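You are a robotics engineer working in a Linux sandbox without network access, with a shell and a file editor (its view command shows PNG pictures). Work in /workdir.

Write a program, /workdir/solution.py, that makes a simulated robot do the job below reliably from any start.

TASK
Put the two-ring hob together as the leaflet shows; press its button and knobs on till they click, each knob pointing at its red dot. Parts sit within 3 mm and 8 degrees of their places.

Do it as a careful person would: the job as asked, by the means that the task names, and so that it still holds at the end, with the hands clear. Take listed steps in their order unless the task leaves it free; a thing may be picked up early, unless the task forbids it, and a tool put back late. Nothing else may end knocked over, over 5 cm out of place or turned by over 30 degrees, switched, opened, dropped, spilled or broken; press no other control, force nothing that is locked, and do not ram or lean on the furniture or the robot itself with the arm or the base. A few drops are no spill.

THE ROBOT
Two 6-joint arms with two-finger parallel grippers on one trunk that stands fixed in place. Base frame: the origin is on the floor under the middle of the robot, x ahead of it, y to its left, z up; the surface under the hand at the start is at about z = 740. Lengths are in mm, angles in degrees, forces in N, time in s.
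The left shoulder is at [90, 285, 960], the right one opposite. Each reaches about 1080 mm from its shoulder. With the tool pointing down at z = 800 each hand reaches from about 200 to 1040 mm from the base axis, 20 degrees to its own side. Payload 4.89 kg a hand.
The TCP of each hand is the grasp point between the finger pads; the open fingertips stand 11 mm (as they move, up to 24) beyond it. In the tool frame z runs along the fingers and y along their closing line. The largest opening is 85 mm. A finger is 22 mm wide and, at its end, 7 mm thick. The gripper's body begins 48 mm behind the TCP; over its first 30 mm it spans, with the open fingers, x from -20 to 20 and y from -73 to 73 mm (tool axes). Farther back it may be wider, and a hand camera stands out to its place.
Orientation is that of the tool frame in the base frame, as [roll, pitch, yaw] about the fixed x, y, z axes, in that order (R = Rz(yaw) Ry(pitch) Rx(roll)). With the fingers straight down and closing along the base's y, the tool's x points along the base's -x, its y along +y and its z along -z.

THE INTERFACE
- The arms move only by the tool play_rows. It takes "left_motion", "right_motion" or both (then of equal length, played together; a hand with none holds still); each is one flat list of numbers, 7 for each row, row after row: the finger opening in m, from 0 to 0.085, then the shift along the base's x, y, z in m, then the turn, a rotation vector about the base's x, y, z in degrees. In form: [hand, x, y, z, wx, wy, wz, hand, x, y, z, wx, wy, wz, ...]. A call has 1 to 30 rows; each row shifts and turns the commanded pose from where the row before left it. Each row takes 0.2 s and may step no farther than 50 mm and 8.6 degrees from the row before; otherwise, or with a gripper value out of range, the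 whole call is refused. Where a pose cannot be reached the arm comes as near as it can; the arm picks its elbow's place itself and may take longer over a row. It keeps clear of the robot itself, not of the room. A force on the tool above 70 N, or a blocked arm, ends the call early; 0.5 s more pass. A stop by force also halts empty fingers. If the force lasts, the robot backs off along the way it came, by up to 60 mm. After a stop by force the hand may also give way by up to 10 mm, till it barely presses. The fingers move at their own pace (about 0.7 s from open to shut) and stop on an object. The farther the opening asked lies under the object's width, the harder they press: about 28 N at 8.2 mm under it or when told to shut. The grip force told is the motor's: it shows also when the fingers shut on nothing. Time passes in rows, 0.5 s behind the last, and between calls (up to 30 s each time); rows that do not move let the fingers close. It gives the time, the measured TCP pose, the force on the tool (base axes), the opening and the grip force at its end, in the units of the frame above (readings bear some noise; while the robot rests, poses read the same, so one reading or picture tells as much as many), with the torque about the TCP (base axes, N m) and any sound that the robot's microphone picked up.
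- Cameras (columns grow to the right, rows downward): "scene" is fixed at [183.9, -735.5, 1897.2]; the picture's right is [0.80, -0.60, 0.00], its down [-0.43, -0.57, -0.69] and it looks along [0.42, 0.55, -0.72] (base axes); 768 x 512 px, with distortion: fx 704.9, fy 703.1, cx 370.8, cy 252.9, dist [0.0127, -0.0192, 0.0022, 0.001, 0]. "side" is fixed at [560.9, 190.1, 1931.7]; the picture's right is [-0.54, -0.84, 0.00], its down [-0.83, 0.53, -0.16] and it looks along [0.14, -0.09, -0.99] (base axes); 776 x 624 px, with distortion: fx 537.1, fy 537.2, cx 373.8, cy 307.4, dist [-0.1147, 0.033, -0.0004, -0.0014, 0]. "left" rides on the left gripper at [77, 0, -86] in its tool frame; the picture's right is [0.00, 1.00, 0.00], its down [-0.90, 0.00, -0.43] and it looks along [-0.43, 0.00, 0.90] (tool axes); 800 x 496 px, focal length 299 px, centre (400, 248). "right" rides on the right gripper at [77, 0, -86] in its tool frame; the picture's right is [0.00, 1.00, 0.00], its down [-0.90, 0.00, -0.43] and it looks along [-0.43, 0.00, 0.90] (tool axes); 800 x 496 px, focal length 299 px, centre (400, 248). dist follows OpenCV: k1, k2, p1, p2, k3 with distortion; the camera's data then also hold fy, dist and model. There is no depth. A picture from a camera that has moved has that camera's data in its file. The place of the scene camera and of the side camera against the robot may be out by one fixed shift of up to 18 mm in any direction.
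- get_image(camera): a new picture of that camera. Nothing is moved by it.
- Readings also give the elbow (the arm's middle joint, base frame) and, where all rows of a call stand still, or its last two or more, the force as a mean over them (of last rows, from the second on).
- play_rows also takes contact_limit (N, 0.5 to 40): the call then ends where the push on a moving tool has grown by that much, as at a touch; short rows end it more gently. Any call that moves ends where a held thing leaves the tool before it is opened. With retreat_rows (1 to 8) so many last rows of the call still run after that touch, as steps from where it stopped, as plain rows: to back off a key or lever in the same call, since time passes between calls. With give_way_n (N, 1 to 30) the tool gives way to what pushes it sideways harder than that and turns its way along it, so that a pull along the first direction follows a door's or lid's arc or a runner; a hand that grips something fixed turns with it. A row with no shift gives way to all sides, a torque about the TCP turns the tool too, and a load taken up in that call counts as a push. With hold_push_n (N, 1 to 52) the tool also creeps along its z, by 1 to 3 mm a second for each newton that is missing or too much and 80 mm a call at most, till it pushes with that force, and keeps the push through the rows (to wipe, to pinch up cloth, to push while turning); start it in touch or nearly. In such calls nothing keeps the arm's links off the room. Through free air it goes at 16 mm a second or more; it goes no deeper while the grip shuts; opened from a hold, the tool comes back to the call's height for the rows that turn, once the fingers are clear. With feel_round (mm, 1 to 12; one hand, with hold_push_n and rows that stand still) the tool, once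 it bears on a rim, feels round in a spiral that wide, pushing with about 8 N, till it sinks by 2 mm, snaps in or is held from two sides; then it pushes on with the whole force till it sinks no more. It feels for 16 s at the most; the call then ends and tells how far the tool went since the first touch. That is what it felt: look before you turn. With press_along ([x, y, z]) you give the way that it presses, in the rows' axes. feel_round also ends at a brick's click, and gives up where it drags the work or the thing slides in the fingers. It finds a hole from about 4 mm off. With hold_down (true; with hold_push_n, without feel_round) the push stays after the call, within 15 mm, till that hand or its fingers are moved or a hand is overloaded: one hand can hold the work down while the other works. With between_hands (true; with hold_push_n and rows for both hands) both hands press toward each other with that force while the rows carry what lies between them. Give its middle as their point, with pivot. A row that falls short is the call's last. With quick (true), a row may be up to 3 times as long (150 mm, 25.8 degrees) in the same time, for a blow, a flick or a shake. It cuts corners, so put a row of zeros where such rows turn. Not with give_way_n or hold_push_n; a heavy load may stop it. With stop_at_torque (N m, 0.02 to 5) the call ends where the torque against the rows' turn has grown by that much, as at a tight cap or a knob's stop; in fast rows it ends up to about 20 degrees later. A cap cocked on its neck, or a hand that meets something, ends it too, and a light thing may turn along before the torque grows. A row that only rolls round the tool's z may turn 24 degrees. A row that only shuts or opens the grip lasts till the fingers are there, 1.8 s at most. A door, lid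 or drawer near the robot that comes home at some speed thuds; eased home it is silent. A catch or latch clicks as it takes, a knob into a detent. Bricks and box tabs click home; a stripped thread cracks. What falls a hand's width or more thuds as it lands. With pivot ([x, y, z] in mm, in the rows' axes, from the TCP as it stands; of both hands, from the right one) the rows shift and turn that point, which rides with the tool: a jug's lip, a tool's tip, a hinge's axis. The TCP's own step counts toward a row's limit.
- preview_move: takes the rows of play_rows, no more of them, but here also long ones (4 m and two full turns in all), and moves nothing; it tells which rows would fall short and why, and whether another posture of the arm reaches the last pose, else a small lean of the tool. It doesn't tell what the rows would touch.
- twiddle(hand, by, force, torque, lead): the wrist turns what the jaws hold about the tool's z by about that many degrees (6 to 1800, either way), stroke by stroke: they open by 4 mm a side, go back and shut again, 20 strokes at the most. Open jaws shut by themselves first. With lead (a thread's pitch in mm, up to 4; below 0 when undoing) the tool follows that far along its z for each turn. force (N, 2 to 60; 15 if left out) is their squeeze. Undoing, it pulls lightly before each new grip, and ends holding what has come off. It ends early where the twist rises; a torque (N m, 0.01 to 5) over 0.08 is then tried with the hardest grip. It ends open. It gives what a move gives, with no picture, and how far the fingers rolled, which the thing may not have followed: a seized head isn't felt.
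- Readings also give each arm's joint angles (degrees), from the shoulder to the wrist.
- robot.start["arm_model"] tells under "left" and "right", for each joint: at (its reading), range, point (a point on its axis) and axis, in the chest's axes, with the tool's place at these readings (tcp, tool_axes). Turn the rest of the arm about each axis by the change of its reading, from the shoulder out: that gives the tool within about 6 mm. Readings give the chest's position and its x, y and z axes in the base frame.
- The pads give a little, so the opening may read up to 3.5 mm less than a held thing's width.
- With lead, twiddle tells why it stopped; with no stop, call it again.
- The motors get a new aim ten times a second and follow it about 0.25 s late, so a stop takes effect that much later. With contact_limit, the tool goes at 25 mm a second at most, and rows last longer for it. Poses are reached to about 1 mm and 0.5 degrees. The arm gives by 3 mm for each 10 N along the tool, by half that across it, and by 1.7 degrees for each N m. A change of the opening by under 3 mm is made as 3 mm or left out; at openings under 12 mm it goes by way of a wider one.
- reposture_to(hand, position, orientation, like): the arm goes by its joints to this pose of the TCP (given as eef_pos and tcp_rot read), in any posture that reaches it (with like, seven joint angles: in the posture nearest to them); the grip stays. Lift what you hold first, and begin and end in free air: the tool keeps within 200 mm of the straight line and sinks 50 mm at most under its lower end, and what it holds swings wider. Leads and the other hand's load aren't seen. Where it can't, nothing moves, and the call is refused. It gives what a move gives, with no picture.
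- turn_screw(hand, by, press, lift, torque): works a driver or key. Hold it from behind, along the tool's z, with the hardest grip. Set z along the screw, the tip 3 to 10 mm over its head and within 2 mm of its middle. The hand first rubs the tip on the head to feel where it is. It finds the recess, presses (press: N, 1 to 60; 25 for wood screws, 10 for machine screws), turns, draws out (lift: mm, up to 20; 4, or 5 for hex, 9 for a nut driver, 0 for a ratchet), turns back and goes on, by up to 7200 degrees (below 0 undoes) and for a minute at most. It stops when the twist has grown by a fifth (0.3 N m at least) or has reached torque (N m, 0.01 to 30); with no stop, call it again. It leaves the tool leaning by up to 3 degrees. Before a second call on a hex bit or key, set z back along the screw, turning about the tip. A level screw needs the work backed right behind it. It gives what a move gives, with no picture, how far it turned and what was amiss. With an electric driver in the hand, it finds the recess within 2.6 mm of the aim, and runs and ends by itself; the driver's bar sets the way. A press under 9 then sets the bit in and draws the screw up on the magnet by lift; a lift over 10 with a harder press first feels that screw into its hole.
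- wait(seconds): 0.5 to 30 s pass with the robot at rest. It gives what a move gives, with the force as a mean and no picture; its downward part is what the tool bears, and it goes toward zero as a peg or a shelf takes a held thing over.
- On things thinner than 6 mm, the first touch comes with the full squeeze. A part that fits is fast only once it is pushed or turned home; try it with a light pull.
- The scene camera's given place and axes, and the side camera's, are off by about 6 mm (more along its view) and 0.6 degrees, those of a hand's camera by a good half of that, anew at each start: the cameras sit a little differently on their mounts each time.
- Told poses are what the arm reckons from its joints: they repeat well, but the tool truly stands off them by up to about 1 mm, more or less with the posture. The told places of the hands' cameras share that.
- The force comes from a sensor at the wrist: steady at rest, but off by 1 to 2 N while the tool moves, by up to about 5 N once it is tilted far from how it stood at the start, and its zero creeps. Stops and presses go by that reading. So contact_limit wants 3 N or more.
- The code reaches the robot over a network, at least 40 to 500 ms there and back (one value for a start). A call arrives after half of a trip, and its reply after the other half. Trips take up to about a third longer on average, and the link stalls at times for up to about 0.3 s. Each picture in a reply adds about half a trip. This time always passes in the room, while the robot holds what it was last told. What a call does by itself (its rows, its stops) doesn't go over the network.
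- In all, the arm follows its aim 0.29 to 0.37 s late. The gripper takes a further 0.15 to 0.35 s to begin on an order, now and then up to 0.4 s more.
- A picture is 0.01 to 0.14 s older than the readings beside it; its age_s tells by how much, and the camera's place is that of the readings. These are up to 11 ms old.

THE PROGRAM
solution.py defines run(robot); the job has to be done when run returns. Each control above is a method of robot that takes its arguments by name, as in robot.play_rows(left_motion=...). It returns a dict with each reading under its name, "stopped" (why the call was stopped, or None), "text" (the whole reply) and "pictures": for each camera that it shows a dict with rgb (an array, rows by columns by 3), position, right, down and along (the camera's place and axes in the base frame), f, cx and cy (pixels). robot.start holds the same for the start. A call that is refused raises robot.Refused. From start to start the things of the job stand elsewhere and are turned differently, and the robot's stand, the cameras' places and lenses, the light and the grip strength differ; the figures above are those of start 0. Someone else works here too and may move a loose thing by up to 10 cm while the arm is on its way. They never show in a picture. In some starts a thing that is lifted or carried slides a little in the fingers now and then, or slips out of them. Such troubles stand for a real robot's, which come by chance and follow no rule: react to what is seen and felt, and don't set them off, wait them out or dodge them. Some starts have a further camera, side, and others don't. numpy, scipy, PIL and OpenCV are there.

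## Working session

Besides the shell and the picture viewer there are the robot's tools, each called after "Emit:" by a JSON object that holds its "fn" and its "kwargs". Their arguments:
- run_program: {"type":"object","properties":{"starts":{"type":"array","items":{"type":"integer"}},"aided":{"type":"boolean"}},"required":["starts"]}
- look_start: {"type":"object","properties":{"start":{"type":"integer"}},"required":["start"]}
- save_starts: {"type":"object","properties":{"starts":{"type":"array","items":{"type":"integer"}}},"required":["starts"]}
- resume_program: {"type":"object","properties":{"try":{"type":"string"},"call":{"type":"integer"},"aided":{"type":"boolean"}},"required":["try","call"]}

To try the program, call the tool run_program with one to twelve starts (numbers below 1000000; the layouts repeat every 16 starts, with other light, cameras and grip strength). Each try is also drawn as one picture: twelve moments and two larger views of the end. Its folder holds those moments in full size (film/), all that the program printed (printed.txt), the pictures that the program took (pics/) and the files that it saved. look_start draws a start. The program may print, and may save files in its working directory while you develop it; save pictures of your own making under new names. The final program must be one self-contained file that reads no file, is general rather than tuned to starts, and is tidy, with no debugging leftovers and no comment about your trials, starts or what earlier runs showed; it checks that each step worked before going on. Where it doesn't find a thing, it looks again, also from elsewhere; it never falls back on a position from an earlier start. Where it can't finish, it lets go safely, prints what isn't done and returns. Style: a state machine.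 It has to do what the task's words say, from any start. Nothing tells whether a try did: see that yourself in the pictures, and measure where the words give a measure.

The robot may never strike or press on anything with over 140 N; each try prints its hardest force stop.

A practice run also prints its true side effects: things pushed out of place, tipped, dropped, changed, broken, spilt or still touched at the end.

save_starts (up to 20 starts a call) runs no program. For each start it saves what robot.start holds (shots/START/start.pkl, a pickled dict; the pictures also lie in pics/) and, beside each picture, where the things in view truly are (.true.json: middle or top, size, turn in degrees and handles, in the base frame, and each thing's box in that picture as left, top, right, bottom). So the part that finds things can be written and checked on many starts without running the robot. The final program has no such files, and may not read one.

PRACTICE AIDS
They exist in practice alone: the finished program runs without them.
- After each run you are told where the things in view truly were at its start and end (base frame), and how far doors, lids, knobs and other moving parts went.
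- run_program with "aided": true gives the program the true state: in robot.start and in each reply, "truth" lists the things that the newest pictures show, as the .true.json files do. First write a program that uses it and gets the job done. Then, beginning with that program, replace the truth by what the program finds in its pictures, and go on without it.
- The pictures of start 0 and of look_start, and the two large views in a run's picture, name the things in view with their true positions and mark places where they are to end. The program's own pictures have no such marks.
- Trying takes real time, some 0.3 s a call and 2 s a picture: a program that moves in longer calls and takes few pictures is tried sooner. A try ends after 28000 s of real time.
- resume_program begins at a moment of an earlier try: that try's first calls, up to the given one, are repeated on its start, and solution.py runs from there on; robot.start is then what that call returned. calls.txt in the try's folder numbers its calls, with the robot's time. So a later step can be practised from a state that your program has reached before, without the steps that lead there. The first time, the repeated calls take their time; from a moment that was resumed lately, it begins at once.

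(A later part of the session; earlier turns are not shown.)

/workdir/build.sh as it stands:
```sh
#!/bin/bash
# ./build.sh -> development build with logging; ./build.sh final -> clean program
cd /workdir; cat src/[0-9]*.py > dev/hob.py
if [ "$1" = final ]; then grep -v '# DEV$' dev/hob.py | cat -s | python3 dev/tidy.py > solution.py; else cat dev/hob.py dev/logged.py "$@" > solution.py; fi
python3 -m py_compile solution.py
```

```bash
cd /workdir && cat src/9_job.py
```

```text
# ---------------------------------------------------------------- the job

MOST_FAILURES = 15  # for each part
OVERVIEWS = ((690, 60, 1110), (760, 160, 1100), (600, -60, 1120), (780, -40, 1080))
CALIBRATION_VIEWS = ((200, -15, 200), (150, 0, 190), (95, 12, 190), (15, 12, 200), (15, 32, 190))
SURVEY_SPOTS = ((-200, 100), (-190, 380), (-20, 370), (130, 350))
SEARCH_SIDES = ((15, 18), (70, 25), (-10, 5), (130, 10))
CLOSE_SIDES = ((15, 18), (90, 45), (90, -12), (15, 45), (170, -12), (170, 40))
SEEN = 0.55     # the share of its edges by which a part is known where it is expected
MOST_AIMS = 6
PUSHES = (25, 30, 36)


class Assembly:
    """The state machine. Each state does one step, checks it and returns the next state."""

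    def __init__(self, robot):
        self.robot = robot
        self.arms = [Arm(robot, "left"), Arm(robot, "right")]
        self.arm = self.bench = self.slot = self.plan = None
        self.held = None    # the frame of the part in the hand, in the tool's frame
        self.shunned = []   # grasps of the present part that didn't work
        self.failures = self.detours = self.searches = self.aims = 0
        self.last_seen = None   # where a part was before it went missing

    def run(self):
        state = self.locate_hob
        while state:
            try:
                state = state()
            except (Trouble, self.robot.Refused) as trouble:
                print(f"{self.slot.name if self.slot else 'hob'}: {trouble}")
                self.dev('TROUBLE', str(trouble))  # DEV
                self.failures += 1
                state = self.recover if self.failures <= MOST_FAILURES else self.give_up
        undone = [slot.name for slot in SLOTS if not self.bench or slot not in self.bench.fitted]
        print("Not done: " + ", ".join(undone) if undone else "The hob is put together.")

    def dev(self, *a):  # DEV
        print(f"[{self.arm.reply['clock']:.0f} #{self.robot.calls}]", *[np.round(x, 1) if isinstance(x, np.ndarray) else round(x, 2) if isinstance(x, float) else x for x in a], file=open('dev.txt', 'a'))  # DEV

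    # ------------------------------------------------------------ getting about

    def park(self, arm):
        goal = Pose(vec(480, arm.sign * 520, 1060), -arm.sign * 120)
        if norm(arm.pose.p - goal.p) > 10:
            self.travel(arm, goal)

    def use(self, arm):
        """Makes this the working arm, with the other one out of its way."""
        for other in self.arms:
            if other is not arm:
                self.park(other)
        self.arm = arm
        if self.bench:
            self.bench.hob = arm.hob or self.bench.hob

    def travel(self, arm, goal):
        part = self.plan.part if self.held else None
        load = Part(part.kind, self.held).points() if part else ()
        waypoints = route(self.bench, arm, goal, load, part) if self.bench else [goal]
        if waypoints is None:
            raise Trouble(f"the {arm.side} arm has no free way")
        for waypoint in waypoints:
            arm.move(waypoint, 30 if part else 45)

    def look_from(self, arm, pose):
        if pose is None:
            raise Trouble(f"the {arm.side} hand has no room to look from")
        self.use(arm)
        arm.opening = FULL_OPENING
        self.travel(arm, pose)
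        return arm.look()

    def hob_in(self, view, part):
        """The hob's frame as this picture has it, free of the arm's own error at this pose."""
        hidden = [other for other in self.bench.parts() if other not in self.bench.loose] + [part]
        view = view.without(piece for other in hidden for piece in other.pieces())
        frame, share, _ = fit_edges([view], plate_edges, self.bench.hob, [1.2, 1.2, 0.7, 0, 0, 0.15], (5, 3, 1.5))
        self.dev('   hob', self.bench.hob.local(frame.p), round(frame.yaw - self.bench.hob.yaw, 2), round(share, 2))  # DEV
        return frame if share > 0.5 else self.bench.hob

    def holds(self):
        width = self.slot.kind.width
        return 0.95 * width - 4 < self.arm.width < width + 3

    def pose_for(self, frame, near_yaw):
        """The tool's pose that brings the held part to a frame."""
        return Pose.of(frame @ self.held.inverse(), near_yaw)

    def upright(self, seat, yaw):
        """A seat turned about its axis as near to a yaw as the part allows."""
        period = self.slot.kind.period if self.plan.slot else 0
        return level(seat.p, yaw + (wrap(seat.yaw - yaw, period) if period else 0))

    def measure_held(self):
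        """The part in the fingers and the hob, both from one picture."""
        arm = self.arm
        if not self.holds():
            raise Trouble("the part slipped out of the fingers")
        view = arm.look()
        part = fit_held(view, self.slot.kind, arm.tool, self.held)
        self.dev('   in hand', arm.tool.local(part.frame.p) - self.held.p, part.frame.lean, round(part.share, 2), round(part.in_sight, 2), arm.width)  # DEV
        if part.share > SEEN:
            self.held = arm.tool.inverse() @ part.frame
        elif self.plan.slot:
            raise Trouble("the part can't be made out in the fingers")
        return arm.tool @ self.held, self.hob_in(view, part)

    # ------------------------------------------------------------ states: getting to know the table

    def locate_hob(self):
        for place, arm in itertools.product(OVERVIEWS, self.arms):
            self.use(arm)
            arm.move(Pose(vec(*place) * (1, arm.sign, 1), -arm.sign * 180, -12))
            hob = find_hob(arm.look(), TABLE_ABOUT + PLATE_HEIGHT)
            if hob:
                self.bench = Bench(hob)
                return self.calibrate
        raise Trouble("it isn't in sight")

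    def calibrate(self):
        """Each arm feels the plate's height, then fits its camera's mount and the hob to views from all round."""
        for arm in (arm for arm in self.arms if arm.hob is None):
            self.use(arm)
            spot = Pose(self.bench.hob(vec(-95, arm.sign * 145, 0)), -arm.sign * 180)
            arm.opening = 20
            self.travel(arm, spot.shifted(70 * UP))
            if not arm.move(spot, 3, TOUCH):
                raise Trouble("its plate wasn't felt")
            hob = level(np.r_[self.bench.hob.p[:2], arm.tool.p[2] - tip_reach(20)], self.bench.hob.yaw)
            arm.move(spot.shifted(120 * UP))
            arm.opening = FULL_OPENING
            views, middle = [], hob(vec(-10, arm.sign * 50, 0))
            for offset, tilt, height in CALIBRATION_VIEWS:
                arm.move(arm.viewpoint(middle, arm.outward(middle, offset), tilt, height))
                views.append(arm.look())
            sightings = [(view, marks) for view in views if len(marks := find_marks(view, hob, 9)) >= 2]
            if len(sightings) < 3:
                raise Trouble("too few of its holes were seen")
            hob, mount, miss = fit_hob(*zip(*sightings), hob, arm.mount, [20, 20, 0.3, 5], [3, 3, 3, 0.35, 0.35, 0.35])
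            if miss > 0.5:
                raise Trouble("its holes don't fit the pictures")
            arm.hob, arm.mount = hob, mount
            self.dev(arm.side, 'hob', hob.p, mount, round(miss, 2))  # DEV
            self.robot.keep(arm.side, (hob.p, hob.yaw, mount))  # DEV
            self.survey(arm)
        for arm in reversed(self.arms):
            if any(self.bench.missing(kind) > 0 for kind in KINDS):
                self.survey(arm, SEARCH_SIDES[1])
        return self.choose

    def survey_spots(self, arm):
        return [arm.hob(vec(x, arm.sign * y, -PLATE_HEIGHT)) for x, y in SURVEY_SPOTS]

    def survey(self, arm, side=SEARCH_SIDES[0]):
        for spot in self.survey_spots(arm):
            self.bench.observe(self.look_from(arm, vantage(self.bench, arm, spot, 330, *side)), spot, 265)

    def search(self):
        """Looks for a missing part: where it was last, then over the table and the hob, each time from another side."""
        bench, kind = self.bench, self.slot.kind
        if self.searches == len(SEARCH_SIDES):
            return self.give_up
        side = SEARCH_SIDES[self.searches]
        self.searches += 1
        looks = [(arm, spot) for arm in self.arms
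                 for spot in self.survey_spots(arm) + [arm.hob(vec(-20, arm.sign * 90, -PLATE_HEIGHT))]]
        if self.last_seen is not None:
            looks.sort(key=lambda look: norm(look[1] - self.last_seen))
            looks.insert(0, (self.arm, np.r_[self.last_seen[:2], bench.table]))
        for arm, spot in looks:
            if pose := vantage(bench, arm, spot, 300, *side):
                view = self.look_from(arm, pose)
                bench.observe(view, spot, 220, but=kind)
                if any(map(self.inspect, bench.suspects(view, kind, spot, 200))):
                    self.searches = 0
                    return self.choose
        raise Trouble("the part isn't in sight")

    def inspect(self, suspect):
        """Looks closely from three sides whether this is the missing part, and how it lies."""
        bench, kind = self.bench, suspect.kind
        arm = min(self.arms, key=lambda arm: norm(arm.base - suspect.middle) - 80 * (arm is self.arm))
        poses = filter(None, (vantage(bench, arm, suspect.middle, 140 + kind.radius, *side) for side in CLOSE_SIDES))
        poses = sorted(poses, key=lambda pose: -round(in_sight(bench, suspect, pose), 1))[:3]
        views = [self.look_from(arm, pose) for pose in sorted(poses, key=lambda pose: abs(pose.yaw - arm.pose.yaw))]
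        if suspect.points()[:, 2].max() < bench.hob.p[2] + 5:
            views = [bench.table_in(view) for view in views]
        part = next(filter(bench.could_lie, make_out(views, suspect)), None) if len(views) > 1 else None
        self.dev('NOTE suspect', suspect.middle, round(suspect.frame.tilt), round(suspect.share, 2), '->', *((part.middle, round(part.frame.tilt), round(part.share, 2), round(part.evidence)) if part else ()))  # DEV
        if part is None or part.share < 0.65:
            return False
        if kind is COLLAR and part.frame.tilt > 90:
            part.frame = turned_over(part)
        if not part.fallen:
            part.frame = with_yaw(views[0], kind, part.frame)
        if bench.stands_on_table(part):
            part.frame = level(np.r_[part.frame.p[:2], bench.table], part.frame.yaw)
        bench.loose.append(part)
        return True

    # ------------------------------------------------------------ states: one part

    def choose(self):
        """Plans the leaflet's next step."""
        bench = self.bench
        slot = next((slot for slot in SLOTS if slot not in bench.fitted), None)
        if slot is None:
            return self.finish
        if slot is not self.slot:
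            self.slot, self.shunned, self.last_seen = slot, [], None
            self.failures = self.detours = self.searches = 0
        parts = sorted((part for part in bench.loose if part.kind is slot.kind), key=lambda part: -part.merit)
        parts = parts[:len(parts) + min(bench.missing(slot.kind), 0)]
        if not parts:
            return self.search
        parts.sort(key=lambda part: (part.frame.p[2] < bench.hob.p[2] - 20,
                                     -bench.hob.local(part.frame.p)[1] * slot.seat.p[1]))
        plans = (plan_for(bench, self.arms, part, slot, self.shunned, self.detours < 2) for part in parts)
        self.plan = next(filter(None, plans), None)
        if self.plan is None:
            self.lose(parts[0], parts[0].frame.p)
            raise Trouble("no grasp of the part is free")
        p = self.plan; self.dev(slot.name, p.arm.side, 'STAGE' * (not p.slot), 'yaw', p.pick.pose.yaw, p.place.pose.yaw, 'tilt', p.pick.pose.tilt, p.place.pose.tilt, 'cost', p.cost)  # DEV
        return self.approach

    def approach(self):
        """Hovers over the part and makes sure that it is still there, with room for the fingers."""
        plan, arm, kind = self.plan, self.plan.arm, self.slot.kind
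        self.use(arm)
        arm.opening = open_for(kind)
        self.travel(arm, plan.pick.hover)
        view, known = arm.look(), plan.part.frame
        standing = self.bench.stands_on_table(plan.part)
        part = fit_nearby(view, plan.part, 0 if standing else 1.5)
        self.dev('   seen', part.frame.p - known.p, wrap(part.frame.yaw - known.yaw), round(part.share, 2), round(part.in_sight, 2))  # DEV
        self.bench.forget(plan.part)
        if part.share < SEEN or not has_finish(view, kind, part.frame, standing):
            self.lose(plan.part, known.p)
            raise Trouble("the part is no longer where it was")
        self.bench.observe(view.without(part.pieces()), known.p, kind.radius + 70)
        self.bench.loose = [other for other in self.bench.loose if not (standing and overlap(other, part))] + [part]
        yaw = plan.pick.pose.yaw + (wrap(part.frame.yaw - known.yaw) if kind.period and not part.fallen else 0)
        pick = picking(self.bench, arm, part, yaw, plan.pick.pose.tilt, plan.lowest)
        if pick is None:
            raise Trouble("the grasp is no longer free")
        self.plan = replace(plan, part=part, pick=pick)
        return self.grasp

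    def grasp(self):
        plan, arm, kind = self.plan, self.arm, self.slot.kind
        pose = plan.pick.pose
        self.travel(arm, plan.pick.hover)
        if not arm.move(pose.shifted(plan.pick.out * 0.06), 4, TOUCH):
            arm.nudge(pose.p - arm.tool.p, 2)
        if norm(arm.tool.p - pose.p) > 2.5:
            arm.move(plan.pick.hover, 15)
            raise Trouble("the hand met something on its way down")
        arm.grip(0)
        loosely = 0.5 if self.bench.stands_on_table(plan.part) else 3
        part = plan.part if plan.part.fallen else fit_nearby(arm.look(), plan.part, loosely)
        self.dev('   grip', arm.width, 'moved', arm.tool.local(part.frame.p) - arm.tool.local(plan.part.frame.p), round(part.share, 2), 'miss', arm.tool.p - pose.p)  # DEV
        if not self.holds() or part.share < SEEN:
            arm.grip(open_for(kind))
            arm.move(plan.pick.hover, 15)
            raise Trouble("the fingers didn't close on the part as planned")
        self.held = arm.tool.inverse() @ part.frame
        arm.move(plan.pick.hover, 10)
        return self.carry

    def carry(self):
        plan = self.plan
        if plan.part.fallen:
            self.travel(self.arm, plan.place.hover)
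            plan.goal = plan.place.pose.frame @ self.held
            return self.lower
        plan.goal = self.upright(plan.goal, (plan.place.pose.frame @ self.held).yaw)
        self.travel(self.arm, self.pose_for(plan.goal.shifted(plan.place.out), plan.place.pose.yaw))
        self.aims = 0
        return self.align

    def align(self):
        """Lines the part up over its seat, by one picture of both."""
        plan, arm, slot = self.plan, self.arm, self.plan.slot
        frame, hob = self.measure_held()
        seat = plan.goal
        if slot:
            below = self.bench.fitted[slot.on].p - slot.on.seat.p if slot.on else 0
            seat = hob @ slot.seat.shifted(below * vec(0.7, 0.7, 0))
        plan.goal = self.upright(seat, frame.yaw)
        home = self.pose_for(plan.goal, arm.pose.yaw)
        if slot and (frame.tilt > 15 or not arm.reaches(home, 2, 1)
                     or clearance(self.bench, arm, [home], open_for(slot.kind), (), plan.part, False) < -0.5):
            raise Trouble("the part has shifted too far in the fingers")
        arm.move(home.shifted((frame.p[2] - plan.goal.p[2]) * UP), 10)
        return self.lower

    def lower(self):
        """Goes down in stages that each correct the aim, and on till the part comes to rest."""
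        arm, goal = self.arm, self.plan.goal
        entry = self.plan.slot.entry if self.plan.slot else 0
        arm.sounds = ""

        def to_go():
            return goal.p - arm.tool(self.held.p)

        for rise in (entry + 10, entry + 6, entry + 2.5):
            if to_go()[2] + rise < -2 and arm.nudge(to_go() + rise * UP, 4):
                break
            self.dev('   stage', to_go())  # DEV
        for _ in range(4):
            before = arm.tool.p[2]
            arm.nudge(to_go() * (0.5, 0.5, 1) - 6 * UP, 1.5)
            self.dev('   touch at', -to_go(), vec(*arm.reply[arm.side + '_contact_force']), arm.reply['stopped'] is not None, arm.sounds)  # DEV
            if to_go()[2] > -1.2 or arm.tool.p[2] > before - 1:
                break
        return self.verify if self.plan.slot else self.release

    def verify(self):
        """Looks whether the part, still held, is down on its seat; if not, lifts it for another aim."""
        arm, slot = self.arm, self.slot
        frame, hob = self.measure_held()
        seat = hob @ slot.seat
        off = frame.p - seat.p
        turned = wrap(frame.yaw - seat.yaw, slot.kind.period) if slot.kind.period else 0
        self.dev('   seated', off, frame.lean, turned)  # DEV
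        if "snap" in arm.sounds:
            return self.release
        if off[2] < (3.5 if slot.clicks else 2) and norm(off[:2]) < 3.5 and frame.tilt < 4.5 and abs(turned) < 4:
            if norm(off[:2]) > 1 and not slot.clicks:
                arm.nudge(-off * (1, 1, 0), 1, 2 * TOUCH)
            return self.click if slot.clicks else self.release
        self.aims += 1
        self.dev('NOTE another aim')  # DEV
        if self.aims % 2:
            return self.feel
        arm.move(arm.pose.shifted(max(slot.entry + 13 - off[2], 8) * UP), 8)
        if self.aims == MOST_AIMS:
            raise Trouble("the part doesn't go onto its seat")
        return self.align

    def feel(self):
        """Circles the part on the edge that it has caught on, till it sinks in."""
        self.arm.push(9, feel_round=2.5)
        self.dev('NOTE felt', self.arm.tool(self.held.p) - self.plan.goal.p, vec(*self.arm.reply[self.arm.side + '_contact_force']), self.arm.sounds, self.arm.reply['stopped'])  # DEV
        return self.verify

    def click(self):
        for force in PUSHES:
            self.arm.push(force)
            self.dev('   pushed', self.arm.tool(self.held.p) - self.plan.goal.p, vec(*self.arm.reply[self.arm.side + '_contact_force']), self.arm.sounds)  # DEV
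            if "snap" in self.arm.sounds:
                return self.release
        self.arm.move(self.arm.pose.shifted(STANDOFF * UP), 10)
        raise Trouble("the part doesn't click")

    def release(self):
        plan, arm = self.plan, self.arm
        plan.part.frame = arm.tool @ self.held
        arm.grip(open_for(plan.part.kind))
        self.held = None
        arm.move(arm.pose.shifted(STANDOFF * UP), 15)
        if plan.slot:
            return self.check
        self.detours += 1
        self.lose(plan.part, plan.part.middle)
        return self.search if self.detours < MOST_FAILURES else self.give_up

    def check(self):
        """Makes sure that the part sits in its place now that the hand is off it."""
        arm, slot, part = self.arm, self.slot, self.plan.part
        for side in (None, (30, 15), (110, 15)):
            view = arm.look() if side is None else self.look_from(arm, vantage(self.bench, arm, part.frame.p, 220, *side))
            hob = self.hob_in(view, part)
            seen = fit_part([view], slot.kind, self.upright(hob @ slot.seat, part.frame.yaw), 2, 0.5, 1, (6, 3, 1.5))
            on_hob = hob.inverse() @ seen.frame
            self.dev('   placed', on_hob.p - slot.seat.p, on_hob.lean, on_hob.yaw, round(seen.share, 2))  # DEV
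            if seen.share > SEEN:
                if norm(on_hob.p - slot.seat.p) > 2.8 and not slot.clicks:
                    part.frame = seen.frame
                    raise Trouble("the part sits beside its place")
                self.bench.forget(part)
                self.bench.fitted[slot] = on_hob
                return self.choose
        self.lose(part, part.frame.p)
        raise Trouble("the part isn't seen in its place")

    # ------------------------------------------------------------ states: trouble and the end

    def lose(self, part, place):
        self.bench.forget(part)
        self.last_seen, self.shunned = place, []

    def recover(self):
        """Frees the hand, then takes the job up again where it stands, with another grasp."""
        arm, plan = self.arm, self.plan
        if self.bench is None:
            return self.locate_hob
        if plan and plan.part in self.bench.loose:
            self.shunned.append((plan.arm, plan.pick.pose.yaw, plan.pick.pose.tilt))
        if self.held and self.holds():
            return self.set_aside if plan.slot else self.let_go
        if self.held:
            self.lose(plan.part, arm.tool(self.held.p))
        self.held = self.plan = None
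        arm.move(arm.raised(arm.pose, arm.pose.p[2] + 25), 15)
        if not all(arm.hob for arm in self.arms):
            return self.calibrate
        return self.search if self.slot and self.bench.missing(self.slot.kind) > 0 else self.choose

    def set_aside(self):
        """Takes the held part to a free spot on the table, to be grasped afresh."""
        plan, arm = self.plan, self.arm
        yaw = (arm.tool @ self.held).yaw
        for spot, swing in itertools.product(free_spots(self.bench, plan.part, self.slot), (0, 30, -30, 60, -60, 90, -90)):
            goal = level(spot.p, yaw + swing)
            place = placing(self.bench, arm, plan.part, self.pose_for(goal, arm.pose.yaw + swing))
            if place:
                self.plan = replace(plan, place=place, goal=goal, slot=None)
                return self.carry
        return self.let_go

    def let_go(self):
        """Lowers the held part straight down till it rests on something, and takes the hand off it."""
        arm, start = self.arm, self.arm.pose
        arm.move(start.shifted((self.bench.table - 5 - arm.tool(self.held.p)[2]) * UP), 4, TOUCH)
        self.lose(self.plan.part, arm.tool(self.held.p))
        arm.grip(open_for(self.slot.kind))
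        self.held = None
        arm.move(start, 15)
        return self.recover

    def give_up(self):
        if self.held and self.holds():
            with contextlib.suppress(Trouble, self.robot.Refused):
                self.let_go()
        return self.finish

    def finish(self):
        """Takes both hands well away from the work."""
        for arm in self.arms:
            with contextlib.suppress(Trouble, self.robot.Refused):
                self.park(arm)


def run(robot):
    robot = Logged(robot)  # DEV
    Assembly(robot).run()
```

```bash
cd /workdir && cat > dev/tidy.py <<'EOF'
"""Normalises blank lines of the concatenated source."""
import re, sys
lines = [l.rstrip() for l in sys.stdin.read().split("\n")]
out = []
for l in lines:
    out.append(l)
text = "\n".join(out).strip("\n") + "\n"
text = re.sub(r"\n{3,}", "\n\n", text)
# two blank lines round top-level definitions and before section headings
res, lines = [], text.split("\n")
in_def = False
for k, l in enumerate(lines):
    top = bool(l) and not l[0].isspace() and not l.startswith((")", "]"))
    if top and res and res[-1] == "":
        starts = l.startswith(("def ", "class ", "@", "# ----"))
        prev = next(x for x in reversed(res) if x)
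        if (starts or in_def) and not prev.startswith("#"):
            res.append("")
    if top:
        in_def = l.startswith(("def ", "class ", "@"))
    res.append(l)
sys.stdout.write("\n".join(res))
EOF
./build.sh final && wc solution.py && awk 'length>120{print FILENAME": "FNR": "length}' solution.py; cat dev/logged.py; cat dev/sum.py
```

```text
 1784 10466 83521 solution.py
solution.py: 763: 121
solution.py: 779: 122
solution.py: 1186: 121
solution.py: 1268: 127
solution.py: 1319: 125
solution.py: 1711: 122
solution.py: 1752: 123


class Logged:
    def __init__(self, robot):
        import pickle
        self.r, self.start, self.calls, self.kept, self.pickle, self.Refused = robot, robot.start, 0, {}, pickle, robot.Refused
        self.kept['start'] = {k: v for k, v in robot.start.items() if k != 'pictures'}
        np.set_printoptions(suppress=True, linewidth=200, legacy="1.25") if np.__version__ >= "2" else np.set_printoptions(suppress=True, linewidth=200)

    def keep(self, key, value):
        self.kept[key] = value
        self.pickle.dump(self.kept, open('cal.pkl', 'wb'))

    def __getattr__(self, name):
        def call(**k):
            self.calls += 1
            r = getattr(self.r, name)(**k)
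            self.pickle.dump((self.calls, name, k, {a: b for a, b in r.items() if a != 'pictures'}), open('log.pkl', 'ab'))
            return r
        return call
import sys,re,glob
import numpy as np
def nums(s): return [float(x) for x in re.findall(r'-?\d+\.?\d*(?:e-?\d+)?',s)]
for run in sys.argv[1:]:
  for d in sorted(glob.glob(f'/workdir/runs/{run}*')):
    print('==',d.split('/')[-1]);cur=''
    for l in open(d+'/dev.txt'):
        t,rest=l.rstrip().split('] ',1);n=nums(rest);k=rest.split()[0]
        if not rest.startswith(' ') and ' yaw ' in rest: cur=re.sub(r'\s+',' ',rest);push=0;continue
        bad=k in('TROUBLE','NOTE');cl=re.match('(left|right) knob (left|right)|igniter',cur)
        if k=='seen': bad=max(map(abs,n[:3]))>3 or n[4]<.65
        if k=='grip': bad=max(map(abs,n[1:4]))>1.8 or n[4]<.65
        if k=='in': bad=max(map(abs,n[:3]))>1.5 or max(map(abs,n[3:5]))>2.5 or n[6]<.65
        if k=='hob': bad=max(map(abs,n[:3]))>1.5 or n[4]<.7
        if k=='touch': bad=abs(n[2]-(1.5 if cl else 0))>1.6 or max(map(abs,n[:2]))>1.5 or 'False' in rest
        if k=='seated': bad=np.hypot(*n[:2])>2 or abs(n[2]-(1.5 if cl else 0))>1.5 or max(map(abs,n[3:5]))>3 or abs(n[6])>2
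        if k=='pushed': bad='snap' not in rest
        if k=='placed': bad=np.hypot(*n[:2])>1.6 or abs(n[2])>1.5 or max(map(abs,n[3:5]))>2.5 or n[7]<.65
        if bad: print(t,cur[:52],'::',re.sub(r'\s+',' ',rest)[:110])
```

```bash
cd /workdir && ./build.sh && tail -5 solution.py && ls runs
```

```text
            self.calls += 1
            r = getattr(self.r, name)(**k)
            self.pickle.dump((self.calls, name, k, {a: b for a, b in r.items() if a != 'pictures'}), open('log.pkl', 'ab'))
            return r
        return call
002_start0
003_start6
004_start6
005_start6
006_start16
006_start17
006_start28
007_start17
008_start16
008_start18
008_start24
008_start26
008_start28
008_start29
009_start7
010_start0
010_start1
010_start2
010_start3
010_start4
010_start5
011_start10
011_start6
011_start8
011_start9
012_start11
012_start12
012_start13
012_start14
012_start15
013_start14
014_start13
015_start3
015_start4
```

Emit:
{"fn": "run_program", "kwargs": {"starts": [32,33,34,35,36,37]}}

```text
start 32: the program ran to its end; ended at 813 s after 457 calls; force stops 0; side effects: none; picture: runs/016_start32/film.png
truly, at the start (base frame, mm): drip dish middle [786.0, 507.0, 747.0], turned -73.0 degrees; large burner middle [921.0, -142.0, 753.0], turned -91.0 degrees; large flame ring middle [794.0, 344.0, 747.0], turned -176.0 degrees; large burner cap middle [1025.0, -178.0, 747.0], turned -155.0 degrees; pan support middle [971.0, 488.0, 775.0], turned -108.0 degrees; knob collar middle [714.0, 169.0, 744.0], turned -64.0 degrees; drip dish middle [712.0, -249.0, 747.0], turned -98.0 degrees; small burner middle [867.0, 355.0, 753.0], turned -75.0 degrees; small flame ring middle [846.0, -160.0, 747.0], turned -70.0 degrees; small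 burner cap middle [658.0, 411.0, 747.0], turned -4.0 degrees; pan support middle [934.0, -369.0, 760.0], turned 89.0 degrees; knob collar middle [653.0, -113.0, 744.0], turned -92.0 degrees; gas knob middle [625.0, 210.0, 754.0], turned -30.0 degrees; gas knob middle [685.0, 95.0, 754.0], turned 83.0 degrees; igniter button middle [709.0, -22.0, 748.0], turned 89.0 degrees; two-ring hob middle [871.0, 105.0, 786.0], turned -90.0 degrees
truly, at the end (base frame, mm): drip dish middle [888.0, 201.0, 817.0], turned -93.0 degrees; large burner middle [888.0, 201.0, 827.0], turned -81.0 degrees; large flame ring middle [888.0, 201.0, 843.0], turned 172.0 degrees; large burner cap middle [888.0, 201.0, 852.0], turned -115.0 degrees; pan support middle [888.0, 201.0, 837.0], turned -90.0 degrees; knob collar middle [784.0, 176.0, 814.0], turned -62.0 degrees; drip dish middle [888.0, 9.0, 817.0], turned -88.0 degrees; small burner middle [888.0, 9.0, 827.0], turned -95.0 degrees; small flame ring middle [888.0, 10.0, 843.0], turned -60.0 degrees; small burner cap middle [888.0, 9.0, 852.0], turned -23.0 degrees; pan support middle [889.0, 9.0, 837.0], turned 90.0 degrees; knob collar middle [785.0, 33.0, 814.0], turned -82.0 degrees; gas knob middle [784.0, 177.0, 833.0], turned -90.0 degrees; gas knob middle [784.0, 33.0, 833.0], turned -86.0 degrees; igniter button middle [784.0, 105.0, 819.0], turned 97.0 degrees
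The hob is put together.

start 33: the program ran to its end; ended at 682 s after 438 calls; force stops 0; side effects: none; picture: runs/016_start33/film.png
truly, at the start (base frame, mm): drip dish middle [778.0, 448.0, 747.0], turned -116.0 degrees; large burner middle [1069.0, -295.0, 753.0], turned 81.0 degrees; large flame ring middle [871.0, 248.0, 747.0], turned -89.0 degrees; large burner cap middle [734.0, -292.0, 747.0], turned -79.0 degrees; pan support middle [973.0, 390.0, 775.0], turned 38.0 degrees; knob collar middle [753.0, 299.0, 744.0], turned -73.0 degrees; drip dish middle [750.0, -415.0, 747.0], turned 110.0 degrees; small burner middle [947.0, 250.0, 753.0], turned -99.0 degrees; small flame ring middle [900.0, -252.0, 747.0], turned 47.0 degrees; small burner cap middle [753.0, 189.0, 747.0], turned 42.0 degrees; pan support middle [931.0, -373.0, 775.0], turned -93.0 degrees; knob collar middle [751.0, -139.0, 744.0], turned 12.0 degrees; gas knob middle [713.0, 57.0, 754.0], turned 130.0 degrees; gas knob middle [698.0, -59.0, 754.0], turned 115.0 degrees; igniter button middle [774.0, 64.0, 748.0], turned -75.0 degrees; two-ring hob middle [921.0, 5.0, 786.0], turned -90.0 degrees
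truly, at the end (base frame, mm): drip dish middle [939.0, 101.0, 817.0], turned -136.0 degrees; large burner middle [939.0, 102.0, 827.0], turned 100.0 degrees; large flame ring middle [938.0, 101.0, 843.0], turned -79.0 degrees; large burner cap middle [939.0, 101.0, 852.0], turned -49.0 degrees; pan support middle [939.0, 101.0, 837.0], turned 0.0 degrees; knob collar middle [834.0, 77.0, 814.0], turned -93.0 degrees; drip dish middle [938.0, -91.0, 817.0], turned 131.0 degrees; small burner middle [938.0, -91.0, 827.0], turned -76.0 degrees; small flame ring middle [938.0, -90.0, 843.0], turned 56.0 degrees; small burner cap middle [939.0, -90.0, 852.0], turned 22.0 degrees; pan support middle [939.0, -90.0, 837.0], turned -90.0 degrees; knob collar middle [835.0, -68.0, 814.0], turned 11.0 degrees; gas knob middle [834.0, 77.0, 833.0], turned -90.0 degrees; gas knob middle [834.0, -67.0, 833.0], turned -91.0 degrees; igniter button middle [834.0, 5.0, 819.0], turned -75.0 degrees
The hob is put together.

start 34: the program ran to its end; ended at 914 s after 487 calls; force stops 0; side effects: none; picture: runs/016_start34/film.png
truly, at the start (base frame, mm): drip dish middle [715.0, 261.0, 747.0], turned 79.0 degrees; large burner middle [943.0, -290.0, 753.0], turned -147.0 degrees; large flame ring middle [885.0, 222.0, 747.0], turned 147.0 degrees; large burner cap middle [782.0, -320.0, 747.0], turned -159.0 degrees; pan support middle [964.0, 356.0, 775.0], turned -92.0 degrees; knob collar middle [706.0, 66.0, 744.0], turned -33.0 degrees; drip dish middle [721.0, -483.0, 747.0], turned -145.0 degrees; small burner middle [1008.0, 235.0, 753.0], turned 106.0 degrees; small flame ring middle [707.0, -160.0, 747.0], turned -172.0 degrees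; small burner cap middle [728.0, 389.0, 747.0], turned -162.0 degrees; pan support middle [889.0, -448.0, 775.0], turned -92.0 degrees; knob collar middle [667.0, -326.0, 744.0], turned 53.0 degrees; gas knob middle [630.0, -20.0, 754.0], turned -29.0 degrees; gas knob middle [701.0, -226.0, 754.0], turned -4.0 degrees; igniter button middle [713.0, -96.0, 748.0], turned 60.0 degrees; two-ring hob middle [871.0, -45.0, 786.0], turned -90.0 degrees
truly, at the end (base frame, mm): drip dish middle [888.0, 51.0, 817.0], turned 69.0 degrees; large burner middle [888.0, 51.0, 827.0], turned -127.0 degrees; large flame ring middle [888.0, 51.0, 843.0], turned 137.0 degrees; large burner cap middle [888.0, 51.0, 852.0], turned -139.0 degrees; pan support middle [888.0, 51.0, 837.0], turned -90.0 degrees; knob collar middle [785.0, 27.0, 814.0], turned -34.0 degrees; drip dish middle [887.0, -141.0, 817.0], turned -125.0 degrees; small burner middle [888.0, -141.0, 827.0], turned 96.0 degrees; small flame ring middle [888.0, -141.0, 843.0], turned -172.0 degrees; small burner cap middle [888.0, -140.0, 852.0], turned 149.0 degrees; pan support middle [888.0, -141.0, 837.0], turned -89.0 degrees; knob collar middle [784.0, -117.0, 814.0], turned 72.0 degrees; gas knob middle [784.0, 27.0, 833.0], turned -90.0 degrees; gas knob middle [784.0, -117.0, 833.0], turned -91.0 degrees; igniter button middle [784.0, -45.0, 819.0], turned 70.0 degrees; spray face middle [830.0, 680.0, 833.0], turned -90.0 degrees
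left knob collar: the fingers didn't close on the part as planned
left knob collar: the part is no longer where it was
The hob is put together.

start 35: the program ran to its end; ended at 784 s after 431 calls; force stops 0; side effects: none; picture: runs/016_start35/film.png
truly, at the start (base frame, mm): drip dish middle [737.0, 498.0, 747.0], turned 122.0 degrees; large burner middle [956.0, -274.0, 753.0], turned 77.0 degrees; large flame ring middle [759.0, 301.0, 747.0], turned -123.0 degrees; large burner cap middle [704.0, -253.0, 747.0], turned 114.0 degrees; pan support middle [1023.0, 347.0, 775.0], turned -28.0 degrees; knob collar middle [694.0, -112.0, 744.0], turned 59.0 degrees; drip dish middle [751.0, -406.0, 747.0], turned -86.0 degrees; small burner middle [864.0, 256.0, 753.0], turned 34.0 degrees; small flame ring middle [812.0, -274.0, 747.0], turned 143.0 degrees; small burner cap middle [673.0, 189.0, 747.0], turned -147.0 degrees; pan support middle [1006.0, -423.0, 775.0], turned -111.0 degrees; knob collar middle [640.0, -417.0, 744.0], turned 115.0 degrees; gas knob middle [697.0, 5.0, 754.0], turned -72.0 degrees; gas knob middle [624.0, -98.0, 754.0], turned 158.0 degrees; igniter button middle [639.0, 17.0, 748.0], turned 57.0 degrees
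truly, at the end (base frame, mm): drip dish middle [888.0, 101.0, 817.0], turned 93.0 degrees; large burner middle [888.0, 101.0, 827.0], turned 96.0 degrees; large flame ring middle [888.0, 101.0, 843.0], turned -132.0 degrees; large burner cap middle [888.0, 101.0, 852.0], turned 145.0 degrees; pan support middle [887.0, 102.0, 837.0], turned 0.0 degrees; knob collar middle [784.0, 77.0, 814.0], turned 69.0 degrees; drip dish middle [887.0, -91.0, 817.0], turned -66.0 degrees; small burner middle [888.0, -91.0, 827.0], turned 13.0 degrees; small flame ring middle [888.0, -91.0, 843.0], turned 153.0 degrees; small burner cap middle [888.0, -90.0, 852.0], turned -167.0 degrees; pan support middle [888.0, -91.0, 837.0], turned -89.0 degrees; knob collar middle [784.0, -67.0, 814.0], turned 151.0 degrees; gas knob middle [784.0, 77.0, 833.0], turned -92.0 degrees; gas knob middle [784.0, -67.0, 833.0], turned -90.0 degrees; igniter button middle [784.0, 5.0, 819.0], turned 73.0 degrees
The hob is put together.

start 36: the program ran to its end; ended at 832 s after 462 calls; force stops 0; side effects: none; picture: runs/016_start36/film.png
truly, at the start (base frame, mm): drip dish middle [669.0, 304.0, 747.0], turned 110.0 degrees; large burner middle [850.0, -292.0, 753.0], turned -152.0 degrees; large flame ring middle [912.0, 207.0, 747.0], turned -70.0 degrees; large burner cap middle [693.0, -346.0, 747.0], turned -103.0 degrees; pan support middle [848.0, 346.0, 775.0], turned -95.0 degrees; knob collar middle [695.0, 115.0, 744.0], turned -54.0 degrees; drip dish middle [684.0, -460.0, 747.0], turned -84.0 degrees; small burner middle [1079.0, 333.0, 753.0], turned -146.0 degrees; small flame ring middle [838.0, -474.0, 747.0], turned 101.0 degrees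; small burner cap middle [644.0, 19.0, 747.0], turned -95.0 degrees; pan support middle [1049.0, -373.0, 775.0], turned -105.0 degrees; knob collar middle [665.0, -254.0, 744.0], turned 75.0 degrees; gas knob middle [712.0, 14.0, 754.0], turned 39.0 degrees; gas knob middle [678.0, -160.0, 754.0], turned -40.0 degrees; igniter button middle [666.0, -80.0, 748.0], turned 112.0 degrees
truly, at the end (base frame, mm): drip dish middle [888.0, 51.0, 817.0], turned 100.0 degrees; large burner middle [888.0, 51.0, 827.0], turned -136.0 degrees; large flame ring middle [888.0, 51.0, 843.0], turned -80.0 degrees; large burner cap middle [888.0, 51.0, 852.0], turned -73.0 degrees; pan support middle [888.0, 52.0, 837.0], turned -90.0 degrees; knob collar middle [784.0, 27.0, 814.0], turned -54.0 degrees; drip dish middle [888.0, -141.0, 817.0], turned -61.0 degrees; small burner middle [888.0, -141.0, 827.0], turned -176.0 degrees; small flame ring middle [888.0, -141.0, 843.0], turned 120.0 degrees; small burner cap middle [888.0, -141.0, 852.0], turned -115.0 degrees; pan support middle [888.0, -141.0, 837.0], turned -90.0 degrees; knob collar middle [784.0, -116.0, 814.0], turned 84.0 degrees; gas knob middle [784.0, 27.0, 833.0], turned -90.0 degrees; gas knob middle [784.0, -117.0, 833.0], turned -90.0 degrees; igniter button middle [784.0, -45.0, 819.0], turned 119.0 degrees; spray face middle [830.0, 680.0, 833.0], turned -90.0 degrees
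right drip dish: the right arm stopped in row 5 (right hand): the held thing left the tool; the commanded pose is now the measured one
The hob is put together.

start 37: the program ran to its end; ended at 542 s after 345 calls; force stops 0; side effects: none; picture: runs/016_start37/film.png
truly, at the start (base frame, mm): drip dish middle [617.0, 270.0, 747.0], turned -104.0 degrees; large burner middle [841.0, -284.0, 753.0], turned -80.0 degrees; large flame ring middle [912.0, 319.0, 747.0], turned 43.0 degrees; large burner cap middle [573.0, -324.0, 747.0], turned -91.0 degrees; pan support middle [783.0, 319.0, 775.0], turned 93.0 degrees; knob collar middle [644.0, 414.0, 744.0], turned -160.0 degrees; drip dish middle [597.0, -442.0, 747.0], turned -86.0 degrees; small burner middle [862.0, 192.0, 753.0], turned 142.0 degrees; small flame ring middle [739.0, -285.0, 747.0], turned -83.0 degrees; small burner cap middle [543.0, -66.0, 747.0], turned -39.0 degrees; pan support middle [781.0, -424.0, 775.0], turned 84.0 degrees; knob collar middle [598.0, -255.0, 744.0], turned 6.0 degrees; gas knob middle [611.0, -29.0, 754.0], turned -88.0 degrees; gas knob middle [600.0, -136.0, 754.0], turned 62.0 degrees; igniter button middle [569.0, 87.0, 748.0], turned 71.0 degrees; two-ring hob middle [772.0, -45.0, 786.0], turned -90.0 degrees
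truly, at the end (base frame, mm): drip dish middle [789.0, 51.0, 817.0], turned -114.0 degrees; large burner middle [841.0, -284.0, 753.0], turned -80.0 degrees; large flame ring middle [912.0, 319.0, 747.0], turned 43.0 degrees; large burner cap middle [573.0, -324.0, 747.0], turned -91.0 degrees; pan support middle [783.0, 319.0, 775.0], turned 93.0 degrees; knob collar middle [644.0, 414.0, 744.0], turned -160.0 degrees; drip dish middle [788.0, -141.0, 817.0], turned -65.0 degrees; small burner middle [862.0, 192.0, 753.0], turned 142.0 degrees; small flame ring middle [739.0, -285.0, 747.0], turned -83.0 degrees; small burner cap middle [543.0, -66.0, 747.0], turned -39.0 degrees; pan support middle [781.0, -424.0, 775.0], turned 84.0 degrees; knob collar middle [598.0, -255.0, 744.0], turned 6.0 degrees; gas knob middle [611.0, -29.0, 754.0], turned -88.0 degrees; gas knob middle [600.0, -136.0, 754.0], turned 62.0 degrees; igniter button middle [569.0, 87.0, 748.0], turned 71.0 degrees; spray face middle [730.0, 680.0, 833.0], turned -90.0 degrees
large burner: the part is no longer where it was
large burner: the part is no longer where it was
large burner: the part is no longer where it was
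large burner: the part is no longer where it was
large burner: the part is no longer where it was
large burner: the part is no longer where it was
large burner: the part is no longer where it was
large burner: the part is no longer where it was
large burner: the part is no longer where it was
large burner: the part is no longer where it was
large burner: the part is no longer where it was
large burner: the part is no longer where it was
large burner: the part is no longer where it was
large burner: the part is no longer where it was
large burner: the part is no longer where it was
large burner: the part is no longer where it was
Not done: large burner, small burner, large flame ring, small flame ring, large cap, small cap, left pan support, right pan support, left knob collar, right knob collar, left knob, right knob, igniter button
```

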